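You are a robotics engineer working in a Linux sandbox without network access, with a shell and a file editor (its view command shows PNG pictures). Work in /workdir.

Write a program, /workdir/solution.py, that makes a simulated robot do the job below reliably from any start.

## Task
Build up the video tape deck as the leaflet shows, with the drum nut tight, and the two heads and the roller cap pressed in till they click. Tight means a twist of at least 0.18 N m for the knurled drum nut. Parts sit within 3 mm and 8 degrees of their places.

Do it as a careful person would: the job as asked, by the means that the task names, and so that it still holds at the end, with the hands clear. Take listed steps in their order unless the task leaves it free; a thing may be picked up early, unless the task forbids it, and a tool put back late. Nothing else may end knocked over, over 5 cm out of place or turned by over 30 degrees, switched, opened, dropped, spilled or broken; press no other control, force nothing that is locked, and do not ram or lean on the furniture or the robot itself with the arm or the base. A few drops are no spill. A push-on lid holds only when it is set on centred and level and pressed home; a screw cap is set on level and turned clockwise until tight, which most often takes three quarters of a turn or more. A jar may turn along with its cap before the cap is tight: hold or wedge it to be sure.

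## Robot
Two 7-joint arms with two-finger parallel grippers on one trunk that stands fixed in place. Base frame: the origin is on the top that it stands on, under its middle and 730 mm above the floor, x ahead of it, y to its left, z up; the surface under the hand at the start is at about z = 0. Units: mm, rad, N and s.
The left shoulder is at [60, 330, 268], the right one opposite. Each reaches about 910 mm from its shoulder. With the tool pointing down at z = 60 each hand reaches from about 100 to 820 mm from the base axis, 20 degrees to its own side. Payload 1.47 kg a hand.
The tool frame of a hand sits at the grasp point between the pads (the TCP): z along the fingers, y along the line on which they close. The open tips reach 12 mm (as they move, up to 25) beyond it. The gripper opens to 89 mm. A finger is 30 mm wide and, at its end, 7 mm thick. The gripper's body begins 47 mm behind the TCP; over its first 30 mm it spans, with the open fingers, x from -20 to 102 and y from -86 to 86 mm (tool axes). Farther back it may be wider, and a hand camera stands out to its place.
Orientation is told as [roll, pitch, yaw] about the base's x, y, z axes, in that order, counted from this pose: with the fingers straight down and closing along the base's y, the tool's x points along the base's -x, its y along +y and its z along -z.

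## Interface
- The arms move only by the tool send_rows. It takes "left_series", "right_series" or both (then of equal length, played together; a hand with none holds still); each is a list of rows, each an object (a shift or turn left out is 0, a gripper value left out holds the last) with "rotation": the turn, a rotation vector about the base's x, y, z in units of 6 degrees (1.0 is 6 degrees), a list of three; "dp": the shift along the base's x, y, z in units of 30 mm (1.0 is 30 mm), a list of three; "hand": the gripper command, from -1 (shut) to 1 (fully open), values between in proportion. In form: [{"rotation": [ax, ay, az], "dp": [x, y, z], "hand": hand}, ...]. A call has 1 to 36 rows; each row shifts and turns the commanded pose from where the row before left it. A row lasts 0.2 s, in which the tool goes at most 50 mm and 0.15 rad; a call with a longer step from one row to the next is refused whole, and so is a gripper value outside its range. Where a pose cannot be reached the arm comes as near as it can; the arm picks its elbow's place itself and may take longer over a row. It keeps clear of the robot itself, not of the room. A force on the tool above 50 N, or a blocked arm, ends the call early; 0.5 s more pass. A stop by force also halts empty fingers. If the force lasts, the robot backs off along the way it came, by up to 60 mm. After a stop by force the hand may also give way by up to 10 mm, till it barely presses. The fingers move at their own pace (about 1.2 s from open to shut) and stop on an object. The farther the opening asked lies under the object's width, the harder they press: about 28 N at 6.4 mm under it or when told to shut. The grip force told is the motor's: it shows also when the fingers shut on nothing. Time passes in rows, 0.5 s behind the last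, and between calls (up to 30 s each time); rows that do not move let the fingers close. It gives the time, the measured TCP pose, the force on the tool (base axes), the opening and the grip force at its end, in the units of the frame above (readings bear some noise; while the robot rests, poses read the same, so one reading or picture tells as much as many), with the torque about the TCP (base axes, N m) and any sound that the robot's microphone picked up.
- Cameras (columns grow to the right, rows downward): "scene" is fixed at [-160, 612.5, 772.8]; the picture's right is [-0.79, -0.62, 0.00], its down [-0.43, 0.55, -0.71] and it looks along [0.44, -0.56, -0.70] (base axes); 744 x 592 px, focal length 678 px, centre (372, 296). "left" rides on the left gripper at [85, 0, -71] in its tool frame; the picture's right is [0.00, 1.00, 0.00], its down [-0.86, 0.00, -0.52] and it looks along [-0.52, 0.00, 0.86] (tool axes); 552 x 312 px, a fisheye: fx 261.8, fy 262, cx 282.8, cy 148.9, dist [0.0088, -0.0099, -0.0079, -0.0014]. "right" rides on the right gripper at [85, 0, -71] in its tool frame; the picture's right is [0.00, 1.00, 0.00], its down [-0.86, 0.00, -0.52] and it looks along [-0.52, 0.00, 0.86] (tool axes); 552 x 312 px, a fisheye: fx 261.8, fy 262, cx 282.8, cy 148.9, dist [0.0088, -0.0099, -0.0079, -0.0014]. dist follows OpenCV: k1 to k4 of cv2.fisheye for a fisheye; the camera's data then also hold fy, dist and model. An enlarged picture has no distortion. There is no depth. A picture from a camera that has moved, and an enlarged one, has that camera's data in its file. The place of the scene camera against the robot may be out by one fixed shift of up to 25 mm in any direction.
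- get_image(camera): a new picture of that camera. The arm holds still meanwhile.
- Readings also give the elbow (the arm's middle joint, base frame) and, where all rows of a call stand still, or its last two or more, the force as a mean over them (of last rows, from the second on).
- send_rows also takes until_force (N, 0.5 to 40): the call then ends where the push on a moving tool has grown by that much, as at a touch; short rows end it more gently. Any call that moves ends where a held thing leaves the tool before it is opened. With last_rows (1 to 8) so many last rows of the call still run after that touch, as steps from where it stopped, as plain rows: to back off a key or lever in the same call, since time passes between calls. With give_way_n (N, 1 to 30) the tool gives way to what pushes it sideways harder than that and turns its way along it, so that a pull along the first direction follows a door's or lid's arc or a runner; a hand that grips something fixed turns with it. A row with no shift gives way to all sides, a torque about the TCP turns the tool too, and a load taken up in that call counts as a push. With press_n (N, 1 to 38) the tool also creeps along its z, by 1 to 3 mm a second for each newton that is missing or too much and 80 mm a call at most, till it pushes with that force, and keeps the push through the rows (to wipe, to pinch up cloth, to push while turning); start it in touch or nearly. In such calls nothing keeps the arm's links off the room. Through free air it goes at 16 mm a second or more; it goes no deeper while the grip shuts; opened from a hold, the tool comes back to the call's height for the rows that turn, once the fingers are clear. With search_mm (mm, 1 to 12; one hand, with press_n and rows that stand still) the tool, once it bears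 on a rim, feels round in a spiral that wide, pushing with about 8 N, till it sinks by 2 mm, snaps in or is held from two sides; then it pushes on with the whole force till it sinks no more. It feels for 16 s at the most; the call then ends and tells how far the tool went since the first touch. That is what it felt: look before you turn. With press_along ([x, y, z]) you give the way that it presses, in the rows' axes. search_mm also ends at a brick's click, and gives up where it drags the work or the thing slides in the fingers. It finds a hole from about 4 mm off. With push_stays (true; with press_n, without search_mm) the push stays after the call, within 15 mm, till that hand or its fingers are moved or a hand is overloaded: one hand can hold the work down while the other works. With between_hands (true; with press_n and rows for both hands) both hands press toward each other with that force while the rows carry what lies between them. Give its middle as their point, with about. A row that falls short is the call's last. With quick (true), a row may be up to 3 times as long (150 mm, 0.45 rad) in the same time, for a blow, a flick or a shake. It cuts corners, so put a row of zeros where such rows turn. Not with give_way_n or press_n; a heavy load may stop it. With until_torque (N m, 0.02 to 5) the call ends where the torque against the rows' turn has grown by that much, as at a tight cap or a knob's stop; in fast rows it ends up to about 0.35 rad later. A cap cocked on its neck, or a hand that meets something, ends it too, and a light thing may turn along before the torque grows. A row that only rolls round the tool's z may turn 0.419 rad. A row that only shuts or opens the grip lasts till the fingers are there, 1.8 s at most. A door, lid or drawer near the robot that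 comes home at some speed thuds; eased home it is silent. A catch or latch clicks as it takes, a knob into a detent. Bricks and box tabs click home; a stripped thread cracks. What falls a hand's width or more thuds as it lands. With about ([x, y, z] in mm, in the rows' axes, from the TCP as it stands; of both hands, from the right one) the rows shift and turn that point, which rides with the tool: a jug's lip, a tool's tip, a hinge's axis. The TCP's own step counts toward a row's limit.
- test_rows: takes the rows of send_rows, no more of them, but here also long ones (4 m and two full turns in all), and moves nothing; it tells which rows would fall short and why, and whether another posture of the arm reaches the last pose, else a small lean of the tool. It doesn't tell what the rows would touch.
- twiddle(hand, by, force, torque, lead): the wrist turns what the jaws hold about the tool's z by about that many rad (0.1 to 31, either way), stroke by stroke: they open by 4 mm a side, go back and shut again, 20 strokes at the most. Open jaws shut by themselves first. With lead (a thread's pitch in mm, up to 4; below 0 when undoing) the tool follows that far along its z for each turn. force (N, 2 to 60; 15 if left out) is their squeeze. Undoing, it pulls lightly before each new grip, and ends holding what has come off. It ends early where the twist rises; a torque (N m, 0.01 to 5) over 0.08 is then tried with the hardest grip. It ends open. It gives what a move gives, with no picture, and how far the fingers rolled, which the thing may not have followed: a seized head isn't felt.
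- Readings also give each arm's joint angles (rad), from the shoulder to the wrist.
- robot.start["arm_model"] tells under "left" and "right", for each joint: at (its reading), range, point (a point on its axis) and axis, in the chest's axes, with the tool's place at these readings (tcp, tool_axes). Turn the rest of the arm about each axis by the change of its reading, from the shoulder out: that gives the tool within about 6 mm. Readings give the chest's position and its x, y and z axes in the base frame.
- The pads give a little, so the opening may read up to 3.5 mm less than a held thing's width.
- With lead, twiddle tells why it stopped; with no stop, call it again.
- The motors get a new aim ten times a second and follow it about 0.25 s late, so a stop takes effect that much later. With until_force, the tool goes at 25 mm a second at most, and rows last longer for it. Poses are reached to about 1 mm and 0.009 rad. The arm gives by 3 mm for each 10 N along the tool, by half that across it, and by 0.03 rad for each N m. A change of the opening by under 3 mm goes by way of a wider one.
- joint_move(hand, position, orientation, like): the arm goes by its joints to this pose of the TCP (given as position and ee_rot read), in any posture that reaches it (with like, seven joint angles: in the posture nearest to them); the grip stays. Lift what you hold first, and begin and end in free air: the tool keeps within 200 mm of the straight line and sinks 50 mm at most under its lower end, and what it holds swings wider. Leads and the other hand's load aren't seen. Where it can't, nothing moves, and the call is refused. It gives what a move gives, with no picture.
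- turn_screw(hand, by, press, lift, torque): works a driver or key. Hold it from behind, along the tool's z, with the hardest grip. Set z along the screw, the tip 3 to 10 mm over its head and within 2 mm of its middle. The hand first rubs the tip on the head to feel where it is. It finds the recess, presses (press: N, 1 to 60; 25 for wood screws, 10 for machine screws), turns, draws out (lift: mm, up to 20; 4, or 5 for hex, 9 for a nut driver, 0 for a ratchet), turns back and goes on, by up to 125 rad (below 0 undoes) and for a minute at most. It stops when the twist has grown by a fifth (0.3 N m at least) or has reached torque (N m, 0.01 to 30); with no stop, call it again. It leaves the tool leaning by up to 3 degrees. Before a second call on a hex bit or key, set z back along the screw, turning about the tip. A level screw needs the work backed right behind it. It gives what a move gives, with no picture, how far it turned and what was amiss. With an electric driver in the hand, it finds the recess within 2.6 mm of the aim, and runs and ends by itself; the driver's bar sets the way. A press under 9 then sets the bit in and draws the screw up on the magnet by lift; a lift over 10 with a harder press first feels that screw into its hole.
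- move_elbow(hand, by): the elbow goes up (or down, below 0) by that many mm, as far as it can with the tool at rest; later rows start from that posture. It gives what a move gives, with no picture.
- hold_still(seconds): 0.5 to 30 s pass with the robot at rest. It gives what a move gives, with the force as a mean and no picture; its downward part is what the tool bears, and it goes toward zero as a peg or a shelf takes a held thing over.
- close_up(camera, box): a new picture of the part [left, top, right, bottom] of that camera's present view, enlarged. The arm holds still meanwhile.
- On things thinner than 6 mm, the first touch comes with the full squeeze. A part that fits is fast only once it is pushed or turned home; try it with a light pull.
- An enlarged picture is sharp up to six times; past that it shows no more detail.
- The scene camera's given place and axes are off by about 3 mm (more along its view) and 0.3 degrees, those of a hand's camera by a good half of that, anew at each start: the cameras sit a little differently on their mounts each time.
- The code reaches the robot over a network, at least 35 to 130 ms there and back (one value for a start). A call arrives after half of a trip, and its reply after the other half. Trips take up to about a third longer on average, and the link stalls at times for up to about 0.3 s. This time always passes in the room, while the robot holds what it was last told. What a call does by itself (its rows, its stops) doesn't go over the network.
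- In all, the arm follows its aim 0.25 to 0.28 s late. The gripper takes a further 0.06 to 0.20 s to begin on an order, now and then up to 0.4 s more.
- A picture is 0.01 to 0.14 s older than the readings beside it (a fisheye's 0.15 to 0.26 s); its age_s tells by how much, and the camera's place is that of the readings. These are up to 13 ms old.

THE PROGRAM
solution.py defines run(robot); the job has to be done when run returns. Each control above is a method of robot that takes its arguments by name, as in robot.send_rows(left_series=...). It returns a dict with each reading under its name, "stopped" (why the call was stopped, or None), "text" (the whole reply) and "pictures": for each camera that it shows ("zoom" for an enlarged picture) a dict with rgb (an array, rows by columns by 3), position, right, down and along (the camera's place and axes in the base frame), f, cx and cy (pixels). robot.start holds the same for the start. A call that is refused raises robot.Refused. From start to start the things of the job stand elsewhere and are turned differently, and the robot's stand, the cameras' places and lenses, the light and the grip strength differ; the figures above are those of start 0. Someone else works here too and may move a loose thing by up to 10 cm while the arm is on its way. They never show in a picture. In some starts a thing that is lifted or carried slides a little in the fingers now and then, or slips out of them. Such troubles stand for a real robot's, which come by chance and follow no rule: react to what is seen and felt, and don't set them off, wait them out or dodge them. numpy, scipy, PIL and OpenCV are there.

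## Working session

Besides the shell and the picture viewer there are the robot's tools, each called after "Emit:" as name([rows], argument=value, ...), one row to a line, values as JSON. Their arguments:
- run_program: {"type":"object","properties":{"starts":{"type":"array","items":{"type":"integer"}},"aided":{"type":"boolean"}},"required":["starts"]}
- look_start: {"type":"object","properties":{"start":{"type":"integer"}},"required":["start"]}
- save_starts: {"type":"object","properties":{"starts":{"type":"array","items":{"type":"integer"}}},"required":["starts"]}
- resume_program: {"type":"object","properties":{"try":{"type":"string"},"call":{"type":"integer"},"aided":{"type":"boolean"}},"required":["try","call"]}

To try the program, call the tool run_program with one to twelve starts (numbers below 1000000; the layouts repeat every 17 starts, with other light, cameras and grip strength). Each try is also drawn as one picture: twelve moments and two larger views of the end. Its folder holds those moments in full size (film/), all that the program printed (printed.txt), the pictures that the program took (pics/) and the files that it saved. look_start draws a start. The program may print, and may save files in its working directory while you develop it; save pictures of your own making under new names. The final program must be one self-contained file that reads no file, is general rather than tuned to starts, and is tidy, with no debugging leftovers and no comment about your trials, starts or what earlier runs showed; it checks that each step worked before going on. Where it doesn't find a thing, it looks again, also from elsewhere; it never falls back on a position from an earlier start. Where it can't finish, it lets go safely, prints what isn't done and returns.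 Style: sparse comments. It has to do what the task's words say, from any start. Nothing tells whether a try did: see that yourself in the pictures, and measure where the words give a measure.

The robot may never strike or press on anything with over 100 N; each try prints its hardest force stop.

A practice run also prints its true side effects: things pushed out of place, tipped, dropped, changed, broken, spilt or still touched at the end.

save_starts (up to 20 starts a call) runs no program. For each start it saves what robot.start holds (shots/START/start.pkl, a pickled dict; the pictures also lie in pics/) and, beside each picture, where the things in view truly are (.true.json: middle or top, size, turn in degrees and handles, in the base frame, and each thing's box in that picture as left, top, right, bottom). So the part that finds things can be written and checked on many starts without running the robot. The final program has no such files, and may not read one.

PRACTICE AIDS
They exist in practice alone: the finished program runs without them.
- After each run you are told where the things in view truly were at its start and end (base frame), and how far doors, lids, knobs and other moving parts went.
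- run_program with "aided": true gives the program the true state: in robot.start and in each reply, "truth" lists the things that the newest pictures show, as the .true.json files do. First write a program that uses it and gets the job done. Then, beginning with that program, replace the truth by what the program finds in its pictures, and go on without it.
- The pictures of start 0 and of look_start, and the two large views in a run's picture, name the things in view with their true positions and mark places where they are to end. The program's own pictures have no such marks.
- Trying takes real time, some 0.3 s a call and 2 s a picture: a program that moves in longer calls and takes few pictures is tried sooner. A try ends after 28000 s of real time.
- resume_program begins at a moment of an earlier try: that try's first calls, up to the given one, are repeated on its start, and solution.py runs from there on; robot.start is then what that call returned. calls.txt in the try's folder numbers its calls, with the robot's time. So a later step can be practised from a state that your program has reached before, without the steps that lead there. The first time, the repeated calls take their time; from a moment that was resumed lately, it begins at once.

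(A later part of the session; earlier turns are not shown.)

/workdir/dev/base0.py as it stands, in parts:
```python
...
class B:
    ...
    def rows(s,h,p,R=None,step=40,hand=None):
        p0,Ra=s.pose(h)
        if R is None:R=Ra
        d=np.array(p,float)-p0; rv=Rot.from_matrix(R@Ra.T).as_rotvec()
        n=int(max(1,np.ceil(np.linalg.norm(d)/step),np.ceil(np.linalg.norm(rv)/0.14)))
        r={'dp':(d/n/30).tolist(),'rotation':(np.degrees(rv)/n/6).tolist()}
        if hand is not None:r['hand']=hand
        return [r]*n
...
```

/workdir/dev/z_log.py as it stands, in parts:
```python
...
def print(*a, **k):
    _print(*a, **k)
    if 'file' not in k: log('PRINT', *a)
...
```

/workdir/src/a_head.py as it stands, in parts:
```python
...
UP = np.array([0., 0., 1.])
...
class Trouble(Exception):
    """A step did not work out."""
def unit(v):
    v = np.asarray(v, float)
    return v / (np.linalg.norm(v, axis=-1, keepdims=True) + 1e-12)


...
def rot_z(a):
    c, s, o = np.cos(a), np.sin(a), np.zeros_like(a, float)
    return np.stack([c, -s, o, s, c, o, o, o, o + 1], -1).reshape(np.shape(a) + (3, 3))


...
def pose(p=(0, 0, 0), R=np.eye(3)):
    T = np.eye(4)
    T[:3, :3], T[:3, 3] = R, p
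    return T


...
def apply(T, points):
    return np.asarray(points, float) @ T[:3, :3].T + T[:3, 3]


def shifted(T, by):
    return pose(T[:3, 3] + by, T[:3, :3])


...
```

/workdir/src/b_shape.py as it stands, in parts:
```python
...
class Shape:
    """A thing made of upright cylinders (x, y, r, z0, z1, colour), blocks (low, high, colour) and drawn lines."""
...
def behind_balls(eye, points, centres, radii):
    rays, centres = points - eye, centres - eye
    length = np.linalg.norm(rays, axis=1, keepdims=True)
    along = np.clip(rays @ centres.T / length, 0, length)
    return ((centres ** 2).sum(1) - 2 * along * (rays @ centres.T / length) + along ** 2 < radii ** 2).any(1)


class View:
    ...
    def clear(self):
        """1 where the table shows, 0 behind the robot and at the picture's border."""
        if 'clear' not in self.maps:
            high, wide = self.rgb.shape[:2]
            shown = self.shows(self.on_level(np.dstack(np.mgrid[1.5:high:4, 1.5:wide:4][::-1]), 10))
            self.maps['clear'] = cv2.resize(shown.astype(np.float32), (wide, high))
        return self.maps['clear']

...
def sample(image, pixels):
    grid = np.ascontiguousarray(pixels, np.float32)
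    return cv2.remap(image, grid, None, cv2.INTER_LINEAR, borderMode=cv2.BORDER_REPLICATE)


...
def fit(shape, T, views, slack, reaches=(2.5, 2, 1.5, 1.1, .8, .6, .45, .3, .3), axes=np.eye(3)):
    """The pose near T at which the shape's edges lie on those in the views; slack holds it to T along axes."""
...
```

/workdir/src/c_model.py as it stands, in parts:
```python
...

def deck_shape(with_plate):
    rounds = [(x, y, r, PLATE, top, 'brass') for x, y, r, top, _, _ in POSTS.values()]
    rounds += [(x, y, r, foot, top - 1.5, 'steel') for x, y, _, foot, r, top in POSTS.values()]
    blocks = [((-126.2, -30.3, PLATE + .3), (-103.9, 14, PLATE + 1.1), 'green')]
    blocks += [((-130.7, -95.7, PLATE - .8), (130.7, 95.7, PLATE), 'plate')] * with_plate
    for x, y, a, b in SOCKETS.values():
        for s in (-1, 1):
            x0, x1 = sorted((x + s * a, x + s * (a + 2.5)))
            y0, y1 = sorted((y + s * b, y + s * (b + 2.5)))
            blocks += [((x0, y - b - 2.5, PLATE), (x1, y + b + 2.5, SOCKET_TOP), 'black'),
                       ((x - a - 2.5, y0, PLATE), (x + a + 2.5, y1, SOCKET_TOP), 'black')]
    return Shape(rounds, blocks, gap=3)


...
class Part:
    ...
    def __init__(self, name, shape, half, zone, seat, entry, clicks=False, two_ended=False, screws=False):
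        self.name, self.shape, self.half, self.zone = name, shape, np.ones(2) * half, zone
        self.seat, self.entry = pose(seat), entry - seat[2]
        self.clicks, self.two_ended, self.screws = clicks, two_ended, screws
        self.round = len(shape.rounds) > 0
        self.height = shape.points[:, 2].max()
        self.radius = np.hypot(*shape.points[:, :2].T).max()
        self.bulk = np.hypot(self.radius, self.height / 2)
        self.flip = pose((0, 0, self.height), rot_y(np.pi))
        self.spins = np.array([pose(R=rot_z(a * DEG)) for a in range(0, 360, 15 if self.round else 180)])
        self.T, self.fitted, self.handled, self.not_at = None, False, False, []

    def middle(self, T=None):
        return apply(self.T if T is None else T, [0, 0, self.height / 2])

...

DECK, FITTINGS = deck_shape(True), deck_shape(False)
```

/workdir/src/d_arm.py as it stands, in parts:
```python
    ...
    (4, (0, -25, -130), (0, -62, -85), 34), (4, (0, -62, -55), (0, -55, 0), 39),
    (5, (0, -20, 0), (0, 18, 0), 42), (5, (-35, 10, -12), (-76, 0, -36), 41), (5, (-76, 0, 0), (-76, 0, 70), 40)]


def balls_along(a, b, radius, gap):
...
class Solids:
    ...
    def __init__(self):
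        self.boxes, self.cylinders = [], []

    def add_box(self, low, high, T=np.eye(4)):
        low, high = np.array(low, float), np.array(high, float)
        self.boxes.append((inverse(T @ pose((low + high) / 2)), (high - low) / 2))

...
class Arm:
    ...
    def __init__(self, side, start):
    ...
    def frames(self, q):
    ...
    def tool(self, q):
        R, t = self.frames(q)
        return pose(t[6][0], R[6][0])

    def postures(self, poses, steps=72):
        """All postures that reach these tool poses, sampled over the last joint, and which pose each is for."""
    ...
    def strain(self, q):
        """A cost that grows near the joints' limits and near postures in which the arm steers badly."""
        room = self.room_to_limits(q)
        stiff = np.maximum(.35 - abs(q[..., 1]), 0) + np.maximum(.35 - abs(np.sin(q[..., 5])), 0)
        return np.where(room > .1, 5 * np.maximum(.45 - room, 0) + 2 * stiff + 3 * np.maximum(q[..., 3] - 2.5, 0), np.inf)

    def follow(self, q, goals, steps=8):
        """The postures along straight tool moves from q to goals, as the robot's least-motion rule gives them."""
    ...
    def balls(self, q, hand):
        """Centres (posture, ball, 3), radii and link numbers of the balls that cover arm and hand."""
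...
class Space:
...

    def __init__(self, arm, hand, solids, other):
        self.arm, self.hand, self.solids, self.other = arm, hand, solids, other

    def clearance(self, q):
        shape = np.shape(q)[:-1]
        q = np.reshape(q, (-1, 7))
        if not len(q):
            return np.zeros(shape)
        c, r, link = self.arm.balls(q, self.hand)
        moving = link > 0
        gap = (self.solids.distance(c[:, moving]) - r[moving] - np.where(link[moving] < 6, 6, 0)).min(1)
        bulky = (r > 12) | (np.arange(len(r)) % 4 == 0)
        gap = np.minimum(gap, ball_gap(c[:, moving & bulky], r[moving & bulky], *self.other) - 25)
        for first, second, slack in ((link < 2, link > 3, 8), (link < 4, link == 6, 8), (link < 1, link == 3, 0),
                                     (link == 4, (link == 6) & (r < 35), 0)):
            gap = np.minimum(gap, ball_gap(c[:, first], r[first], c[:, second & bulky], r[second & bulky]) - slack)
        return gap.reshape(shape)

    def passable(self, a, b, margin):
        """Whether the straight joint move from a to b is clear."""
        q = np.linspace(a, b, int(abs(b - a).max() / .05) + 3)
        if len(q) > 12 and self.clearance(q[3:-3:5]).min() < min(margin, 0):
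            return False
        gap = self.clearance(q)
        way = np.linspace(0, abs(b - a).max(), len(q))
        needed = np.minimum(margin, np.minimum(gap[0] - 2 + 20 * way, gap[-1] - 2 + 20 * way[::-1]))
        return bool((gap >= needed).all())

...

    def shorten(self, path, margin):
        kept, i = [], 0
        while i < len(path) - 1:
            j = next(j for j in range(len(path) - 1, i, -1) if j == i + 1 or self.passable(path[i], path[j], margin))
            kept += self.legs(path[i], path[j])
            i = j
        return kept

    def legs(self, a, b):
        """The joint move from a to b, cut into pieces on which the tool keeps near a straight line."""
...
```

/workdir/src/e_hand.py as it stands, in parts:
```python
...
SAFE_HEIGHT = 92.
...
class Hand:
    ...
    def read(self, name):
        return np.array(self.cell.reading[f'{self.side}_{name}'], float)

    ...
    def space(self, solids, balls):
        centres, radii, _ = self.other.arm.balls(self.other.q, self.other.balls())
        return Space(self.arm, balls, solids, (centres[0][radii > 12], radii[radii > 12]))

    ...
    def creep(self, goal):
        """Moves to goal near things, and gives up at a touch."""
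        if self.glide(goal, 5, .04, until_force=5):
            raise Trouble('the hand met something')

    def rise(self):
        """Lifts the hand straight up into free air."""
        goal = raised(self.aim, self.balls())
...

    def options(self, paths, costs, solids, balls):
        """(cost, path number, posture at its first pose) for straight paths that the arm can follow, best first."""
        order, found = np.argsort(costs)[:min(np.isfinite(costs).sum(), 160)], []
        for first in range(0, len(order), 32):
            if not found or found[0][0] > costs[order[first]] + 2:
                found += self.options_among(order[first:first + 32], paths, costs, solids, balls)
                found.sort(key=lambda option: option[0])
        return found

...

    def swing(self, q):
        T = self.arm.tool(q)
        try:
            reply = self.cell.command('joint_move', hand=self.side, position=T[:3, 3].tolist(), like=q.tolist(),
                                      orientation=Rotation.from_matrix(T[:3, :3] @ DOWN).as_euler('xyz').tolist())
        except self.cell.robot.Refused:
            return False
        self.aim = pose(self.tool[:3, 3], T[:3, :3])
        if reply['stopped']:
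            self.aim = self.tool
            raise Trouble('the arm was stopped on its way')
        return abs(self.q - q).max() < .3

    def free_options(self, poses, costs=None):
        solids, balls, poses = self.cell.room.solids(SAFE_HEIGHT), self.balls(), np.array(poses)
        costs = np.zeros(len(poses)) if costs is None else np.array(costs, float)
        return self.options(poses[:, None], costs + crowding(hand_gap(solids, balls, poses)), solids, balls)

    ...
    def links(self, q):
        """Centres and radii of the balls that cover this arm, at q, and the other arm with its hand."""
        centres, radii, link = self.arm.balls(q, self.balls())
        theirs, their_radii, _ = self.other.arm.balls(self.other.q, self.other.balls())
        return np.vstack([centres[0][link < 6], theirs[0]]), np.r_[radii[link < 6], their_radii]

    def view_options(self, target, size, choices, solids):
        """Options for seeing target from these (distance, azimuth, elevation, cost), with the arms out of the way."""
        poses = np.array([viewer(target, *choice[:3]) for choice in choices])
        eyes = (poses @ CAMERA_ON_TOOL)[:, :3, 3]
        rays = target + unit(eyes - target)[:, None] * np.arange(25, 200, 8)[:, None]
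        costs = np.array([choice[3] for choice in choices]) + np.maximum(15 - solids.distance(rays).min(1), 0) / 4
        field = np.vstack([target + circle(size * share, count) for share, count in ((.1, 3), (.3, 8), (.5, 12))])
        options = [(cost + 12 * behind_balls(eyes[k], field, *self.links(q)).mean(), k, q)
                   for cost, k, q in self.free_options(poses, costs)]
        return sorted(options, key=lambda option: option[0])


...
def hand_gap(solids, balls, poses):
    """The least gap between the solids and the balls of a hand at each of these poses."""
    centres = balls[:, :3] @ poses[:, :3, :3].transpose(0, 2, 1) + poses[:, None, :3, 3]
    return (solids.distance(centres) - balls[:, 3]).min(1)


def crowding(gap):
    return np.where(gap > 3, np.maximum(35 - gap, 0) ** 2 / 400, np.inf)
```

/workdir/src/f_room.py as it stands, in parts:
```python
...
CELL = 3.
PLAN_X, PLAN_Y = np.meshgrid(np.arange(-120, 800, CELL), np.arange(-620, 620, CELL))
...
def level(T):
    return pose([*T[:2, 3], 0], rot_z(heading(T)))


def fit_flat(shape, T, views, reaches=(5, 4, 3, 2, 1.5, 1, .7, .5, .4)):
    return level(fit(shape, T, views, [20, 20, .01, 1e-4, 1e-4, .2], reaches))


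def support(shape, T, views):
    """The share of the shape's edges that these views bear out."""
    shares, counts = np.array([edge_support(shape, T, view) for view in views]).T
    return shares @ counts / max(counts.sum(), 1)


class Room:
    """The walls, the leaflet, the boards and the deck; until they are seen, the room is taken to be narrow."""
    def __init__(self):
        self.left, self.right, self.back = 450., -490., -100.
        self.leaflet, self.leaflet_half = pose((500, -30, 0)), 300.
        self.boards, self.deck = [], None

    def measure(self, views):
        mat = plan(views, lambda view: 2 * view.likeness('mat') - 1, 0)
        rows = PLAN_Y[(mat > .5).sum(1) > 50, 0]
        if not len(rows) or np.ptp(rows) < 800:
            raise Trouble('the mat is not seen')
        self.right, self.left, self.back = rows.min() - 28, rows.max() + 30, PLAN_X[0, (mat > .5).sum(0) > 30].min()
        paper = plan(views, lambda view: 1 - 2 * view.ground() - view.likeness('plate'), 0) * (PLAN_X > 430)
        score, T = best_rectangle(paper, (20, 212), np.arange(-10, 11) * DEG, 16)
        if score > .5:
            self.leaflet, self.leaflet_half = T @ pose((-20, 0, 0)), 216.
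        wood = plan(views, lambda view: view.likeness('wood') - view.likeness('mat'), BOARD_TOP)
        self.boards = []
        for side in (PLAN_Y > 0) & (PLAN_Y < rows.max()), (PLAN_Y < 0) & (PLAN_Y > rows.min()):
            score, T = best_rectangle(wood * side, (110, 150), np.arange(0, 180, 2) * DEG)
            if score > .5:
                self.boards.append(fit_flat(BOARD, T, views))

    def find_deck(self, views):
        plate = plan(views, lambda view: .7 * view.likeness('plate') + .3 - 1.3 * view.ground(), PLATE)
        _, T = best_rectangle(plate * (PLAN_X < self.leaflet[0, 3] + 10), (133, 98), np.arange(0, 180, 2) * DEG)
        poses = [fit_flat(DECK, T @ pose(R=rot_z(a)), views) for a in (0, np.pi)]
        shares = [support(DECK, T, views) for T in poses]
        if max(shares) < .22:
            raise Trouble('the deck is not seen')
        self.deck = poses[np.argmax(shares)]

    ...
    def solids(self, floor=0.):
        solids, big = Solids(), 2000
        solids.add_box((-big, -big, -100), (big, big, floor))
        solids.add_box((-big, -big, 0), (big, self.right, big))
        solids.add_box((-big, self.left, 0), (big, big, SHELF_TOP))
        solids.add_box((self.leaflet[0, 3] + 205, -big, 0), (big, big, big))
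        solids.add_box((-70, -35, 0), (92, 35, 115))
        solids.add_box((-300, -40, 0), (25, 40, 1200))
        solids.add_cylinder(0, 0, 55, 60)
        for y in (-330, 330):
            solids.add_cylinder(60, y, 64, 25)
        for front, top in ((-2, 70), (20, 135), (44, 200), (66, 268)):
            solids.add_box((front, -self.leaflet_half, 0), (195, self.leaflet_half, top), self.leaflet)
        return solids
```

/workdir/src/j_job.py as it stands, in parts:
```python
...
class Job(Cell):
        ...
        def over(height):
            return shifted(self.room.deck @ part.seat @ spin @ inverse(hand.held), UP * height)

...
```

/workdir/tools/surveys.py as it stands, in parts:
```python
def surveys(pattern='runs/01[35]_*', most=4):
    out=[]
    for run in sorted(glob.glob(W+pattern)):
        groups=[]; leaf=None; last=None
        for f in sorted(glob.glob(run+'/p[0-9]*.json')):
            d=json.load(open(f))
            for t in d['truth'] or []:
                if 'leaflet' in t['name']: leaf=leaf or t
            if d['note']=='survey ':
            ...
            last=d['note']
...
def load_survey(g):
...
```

```bash
cd /workdir && cp -r src /tmp/src_ctx4 && python3 - <<'E'
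import re
def sub(f, a, b):
    s = open(f).read()
    assert s.count(a) == 1, (f, a[:60], s.count(a))
    open(f, 'w').write(s.replace(a, b))

# ---- model
f='src/c_model.py'
sub(f,'def deck_shape(with_plate):','def deck_shape(with_plate, fitted=()):')
sub(f,"""    return Shape(rounds, blocks, gap=3)
""","""    for part in fitted:
        x, y, z = seat = part.seat[:3, 3]
        rounds += [(x, y, r, z + z0, z + z1, 'part') for _, _, r, z0, z1 in part.shape.rounds]
        blocks += [(*(block + seat), 'part') for block in part.shape.blocks[:1]]
    return Shape(rounds, blocks, gap=3)
""")
sub(f,"""        self.T, self.fitted, self.handled, self.not_at = None, False, False, []
""","""        self.crisp = .37 if 'gear' in name else .62  # the share of its edges that a good picture shows
        self.T, self.lost_at, self.fitted, self.handled = None, None, False, False
        self.not_at, self.failed_grips, self.moves = [], [], 0

    def lose(self, point):
        self.T, self.lost_at = None, point
""")
sub(f,"DECK, FITTINGS = deck_shape(True), deck_shape(False)","FITTINGS = deck_shape(False)")

# ---- arm
f='src/d_arm.py'
sub(f,'''        """A cost that grows near the joints' limits and near postures in which the arm steers badly."""''',
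      '''        """A cost that grows near the joints' limits, in twisted postures and where the arm steers badly."""''')
sub(f,"""        return np.where(room > .1, 5 * np.maximum(.45 - room, 0) + 2 * stiff + 3 * np.maximum(q[..., 3] - 2.5, 0), np.inf)
""","""        twisted = np.maximum(abs(q[..., :4]) - [2.3, 1.05, 2.1, 2.5], 0) @ [2, 4, 4, 3]
        return np.where(room > .1, 5 * np.maximum(.45 - room, 0) + 2 * stiff + twisted, np.inf)
""")
sub(f,"""    def __init__(self, arm, hand, solids, other):
        self.arm, self.hand, self.solids, self.other = arm, hand, solids, other
""","""    def __init__(self, arm, hand, solids, other, ceiling):
        self.arm, self.hand, self.solids, self.other, self.ceiling = arm, hand, solids, other, ceiling
""")
sub(f,"""- r[moving] - np.where(link[moving] < 6, 6, 0)).min(1)""","""- r[moving] - LINK_PLAY[link[moving]]).min(1)""")
sub(f,"""((link < 2, link > 3, 8), (link < 4, link == 6, 8), (link < 1, link == 3, 0),
                                     (link == 4, (link == 6) & (r < 35), 0)):""",
"""((link < 2, link > 3, 8), (link < 4, link == 6, 8), (link < 1, link == 3, 0),
                                     (link < 1, link == 6, 33), (link == 4, (link == 6) & (r < 35), 0)):""")
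sub(f,"""    (5, (0, -20, 0), (0, 18, 0), 42), (5, (-35, 10, -12), (-76, 0, -36), 41), (5, (-76, 0, 0), (-76, 0, 70), 40)]
""","""    (5, (0, -20, 0), (0, 18, 0), 42), (5, (-35, 10, -12), (-76, 0, -36), 41), (5, (-76, 0, 0), (-76, 0, 70), 40)]
LINK_PLAY = np.array([0, 6, 18, 18, 10, 6, 0])  # the robot picks its elbow's place itself
""")
s=open(f).read()
a=s.index("    def passable(self"); b=s.index("    def shorten(self")
s=s[:a]+'''    def out_of_bounds(self, q):
        """How far the tool is above or behind the space in front of the robot."""
        tcp = self.arm.frames(q)[1][6]
        return np.maximum(np.maximum(tcp[:, 2] - self.ceiling, 100 - tcp[:, 0]), 0)

    def passable(self, a, b, margin):
        """Whether the straight joint move from a to b is clear."""
        q = np.linspace(a, b, int(abs(b - a).max() / .05) + 3)
        out = self.out_of_bounds(q)
        if out.max() > max(out[0], out[-1]) + 40 or len(q) > 12 and self.clearance(q[3:-3:5]).min() < min(margin, 0):
            return False
        gap = self.clearance(q)
        way = np.linspace(0, abs(b - a).max(), len(q))
        needed = np.minimum(margin, np.minimum(gap[0] - 2 + 20 * way, gap[-1] - 2 + 20 * way[::-1]))
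        return bool((gap >= needed).all())

    def lifted(self, q):
        """The postures near q in which the tool is a little higher, and a little nearer to the front's middle."""
        T = self.arm.tool(q)
        inward = unit(np.array([380, self.arm.shoulder[1] * .6, T[2, 3]]) - T[:3, 3])
        goals = [shifted(T, UP * up + inward * aside) for up, aside in ((70, 0), (70, 70), (160, 40), (0, 90))]
        return list(self.arm.follow([q] * len(goals), goals)[0][:, -1])

    def route(self, start, goal, rounds, seed=0, margin=15):
        """Postures after start, joined by clear joint moves, that end at goal; none if no way is found."""
        if self.passable(start, goal, margin):
            return self.legs(start, goal)
        rng = np.random.default_rng(seed)
        trees = [[[start]], [[goal]]]
        aims = [self.lifted((start + goal) / 2) + self.lifted(start), self.lifted(goal)]
        for attempt in range(rounds):
            side = attempt % 2
            mine, theirs = trees[side], trees[1 - side]
            spread = min(.15 + attempt / 300, 1)
            q = aims[side].pop(0) if aims[side] else start + (goal - start) * rng.random() + rng.normal(size=7) * spread
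            branch = min(mine, key=lambda path: np.linalg.norm(path[-1] - q))
            if self.arm.strain(q) > 2.5 or self.out_of_bounds(q)[0] or self.clearance(q) < margin:
                continue
            if self.passable(branch[-1], q, margin):
                mine.append(branch + [q])
                for far in sorted(theirs, key=lambda path: np.linalg.norm(path[-1] - q))[:3]:
                    if self.passable(q, far[-1], margin):
                        path = mine[-1] + far[::-1]
                        return self.shorten(path[::-1] if side else path, margin)
        return []

'''+s[b:]
open(f,'w').write(s)

# ---- hand
f='src/e_hand.py'
sub(f,"(centres[0][radii > 12], radii[radii > 12]))","(centres[0][radii > 12], radii[radii > 12]), 380 if self.part else 540)")
sub(f,"""            raise Trouble('the hand met something')
""","""            raise Trouble('the hand met something')
        if np.linalg.norm((self.tool - goal)[:3, 3]) > 3.5 or np.linalg.norm((self.tool - goal)[:3, :3]) > .06:
            raise Trouble('the hand does not get to its place')
""")
s=open(f).read()
a=s.index("    def options(self"); b=s.index("    def swing(self")
s=s[:a]+'''    def options(self, paths, costs, solids, balls, toll):
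        """(cost, path number, posture at its first pose) for straight paths that the arm can follow, best first.
        The toll for getting into a posture counts for the choice, but isn't part of the cost."""
        order, found = np.argsort(costs)[:min(np.isfinite(costs).sum(), 160)], []
        for first in range(0, len(order), 32):
            if not found or with_toll(found, toll)[0][0] > costs[order[first]] + 2:
                found += self.options_among(order[first:first + 32], paths, costs, self.space(solids, balls), toll)
        return sorted(found, key=lambda option: option[0] + toll(option[2]))

    def options_among(self, chosen, paths, costs, space, toll):
        q, index = self.arm.postures(paths[chosen, -1], 40)
        index = chosen[index]
        cost = costs[index] + toll(q) + self.arm.strain(q)
        keep = np.argsort(cost)[:900]
        gap = space.clearance(q[keep])
        order = np.argsort(cost[keep] + crowding(gap))[:min(60, (gap > 3).sum())]
        q, index, gap = q[keep][order], index[keep][order], gap[order]
        strain = self.arm.strain(q)
        for leg in range(paths.shape[1] - 2, -1, -1):
            if len(q):
                trail, miss = self.arm.follow(q, paths[index, leg], 5)
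                gap = np.where(miss < .5, np.minimum(gap, space.clearance(trail[:, :5]).min(1)), -1)
                strain = np.maximum(strain, self.arm.strain(trail).max(1))
                q = trail[:, -1]
        cost = costs[index] + strain + crowding(gap)
        return [(cost[k], index[k], q[k]) for k in np.flatnonzero(np.isfinite(cost))]

    def toll(self):
        return effort(self.q, self.part is not None)

    def travel(self, options):
        """Takes the arm through free air to the best of the options that it can get to; gives its path number."""
        space = self.space(self.cell.room.solids(SAFE_HEIGHT), self.balls())
        options = with_toll([o for o in options if space.clearance(o[2]) > 1], self.toll())
        near = [o for o in options[:12] if o[0] < options[0][0] + 1]
        tries = [(o, 0) for o in near] + [(o, 60) for o in near[:4]] + [(o, 500) for o in options[:2] + options[4::6][:10]]
        for seed, ((_, index, goal), rounds) in enumerate(tries):
            path = space.route(self.q, goal, rounds, seed)
            self.parked &= not path
            if path and all(self.swing(q) for q in path):
                return index
        raise Trouble(f'the {self.side} arm finds no free way')

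'''+s[b:]
s=s.replace("costs + crowding(hand_gap(solids, balls, poses)), solids, balls)","costs + crowding(hand_gap(solids, balls, poses)), solids, balls, self.toll())")
s=s.replace("""        options = [(cost + 12 * behind_balls(eyes[k], field, *self.links(q)).mean(), k, q)
                   for cost, k, q in self.free_options(poses, costs)]
        return sorted(options, key=lambda option: option[0])
""","""        return [(cost + 12 * behind_balls(eyes[k], field, *self.links(q)).mean(), k, q)
                for cost, k, q in self.free_options(poses, costs)]


def effort(start, loaded):
    \"\"\"The cost of getting from the posture start to another; with a load, the wrist should not have to swing over.\"\"\"
    def toll(q):
        change = abs(q - start)
        return (.35 if loaded else .25) * np.linalg.norm(change, axis=-1) + (change[..., 4] > 2) * (8 if loaded else .6)
    return toll


def with_toll(options, toll):
    return sorted([(cost + toll(q), k, q) for cost, k, q in options], key=lambda option: option[0])
""")
open(f,'w').write(s)

# ---- room
f='src/f_room.py'
sub(f,"        self.boards, self.deck = [], None\n","        self.boards, self.deck, self.assembly = [], None, deck_shape(True)\n")
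sub(f,"""            self.leaflet, self.leaflet_half = T @ pose((-20, 0, 0)), 216.
        wood""","""            y = np.arange(-330, 331, CELL)
            cells = (apply(T, np.c_[0 * y, y, 0 * y])[:, :2] - [PLAN_X[0, 0], PLAN_Y[0, 0]]) / CELL
            bare = y[sample(cv2.blur(paper, (5, 3)), cells[None])[0] < 0]
            self.leaflet = T @ pose((-20, 0, 0))
            self.leaflet_half = max(217, -bare[bare < 0].max(initial=-330), bare[bare > 0].min(initial=330))

    def find_boards(self, views):
        wood""")
sub(f,"(PLAN_Y > 0) & (PLAN_Y < rows.max()), (PLAN_Y < 0) & (PLAN_Y > rows.min()):","(PLAN_Y > 0) & (PLAN_Y < self.left - 30), (PLAN_Y < 0) & (PLAN_Y > self.right + 28):")
sub(f,"""        poses = [fit_flat(DECK, T @ pose(R=rot_z(a)), views) for a in (0, np.pi)]
        shares = [support(DECK, T, views) for T in poses]
""","""        starts = [T, T @ pose(R=rot_z(np.pi))] + ([] if self.deck is None else [self.deck])
        poses = [fit_flat(self.assembly, T, views) for T in starts]
        shares = [support(self.assembly, T, views) for T in poses]
""")
sub(f,"""        solids.add_box((self.leaflet[0, 3] + 205, -big, 0), (big, big, big))
""","""        solids.add_box((self.leaflet[0, 3] + 205, -big, 0), (big, big, big))
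        solids.add_box((-big, -big, 0), (-205, big, big))
""")
sub(f,"""def fit_flat(shape, T, views, reaches=(5, 4, 3, 2, 1.5, 1, .7, .5, .4)):
    return level(fit(shape, T, views, [20, 20, .01, 1e-4, 1e-4, .2], reaches))
""","""def fit_flat(shape, T, views, reaches=(5, 4, 3, 2, 1.5, 1, .7, .5, .4), slack=20):
    return level(fit(shape, T, views, [slack, slack, .01, 1e-4, 1e-4, slack / 150], reaches))
""")
E
cat > /tmp/t.py <<'E'
exec(open('/workdir/tools/lib.py').read()); exec(open('/workdir/tools/surveys.py').read())
for run,k,g,leaf in surveys(most=3):
    vs=load_survey(g)
    r=Room()
    try: r.measure(vs)
    except Trouble as e: print(run,k,e); continue
    print(run,k,'leaf',r.leaflet[:2,3],r.leaflet_half,leaf and leaf['centre'])
E
python3 /tmp/t.py
```

```text
013_start0 0 leaf [565.   -11.35] 217 [661.0, -9.0, 133.0]
013_start2 0 leaf [559.    31.35] 217 [656.0, 34.0, 133.0]
015_start34 0 leaf [565. -11.] 217 [661.0, -8.0, 133.0]
015_start34 1 leaf [565. -11.] 217 [661.0, -8.0, 133.0]
015_start34 2 leaf [562.   -11.35] 217 [661.0, -8.0, 133.0]
015_start35 0 leaf [508.   -80.35] 217 [605.0, -80.0, 133.0]
015_start35 1 leaf [505.   -79.65] 217 [605.0, -80.0, 133.0]
015_start35 2 leaf [505.   -77.35] 217 [605.0, -80.0, 133.0]
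015_start37 0 leaf [559.    -4.65] 217 [655.0, 0.0, 133.0]
015_start37 1 leaf [559.    -8.35] 217 [655.0, 0.0, 133.0]
015_start37 2 leaf [559.    88.35] 258.0 [655.0, 0.0, 133.0]
015_start38 0 leaf [556.   -14.35] 217 [650.0, -11.0, 133.0]
015_start38 1 leaf [550.   -14.35] 217 [650.0, -11.0, 133.0]
015_start38 2 leaf [553.   -20.35] 217 [650.0, -11.0, 133.0]
015_start39 0 leaf [499.01 -65.7 ] 217 [599.0, -59.0, 133.0]
015_start40 0 leaf [547.   -23.35] 217 [644.0, -21.0, 133.0]
015_start41 0 leaf [508.   -31.65] 217 [605.0, -30.0, 133.0]
015_start41 1 leaf [508.   -28.65] 217 [605.0, -30.0, 133.0]
015_start41 2 leaf [508.   -22.65] 217 [605.0, -30.0, 133.0]
015_start43 0 leaf [559.   1.] 217 [655.0, 0.0, 133.0]
```

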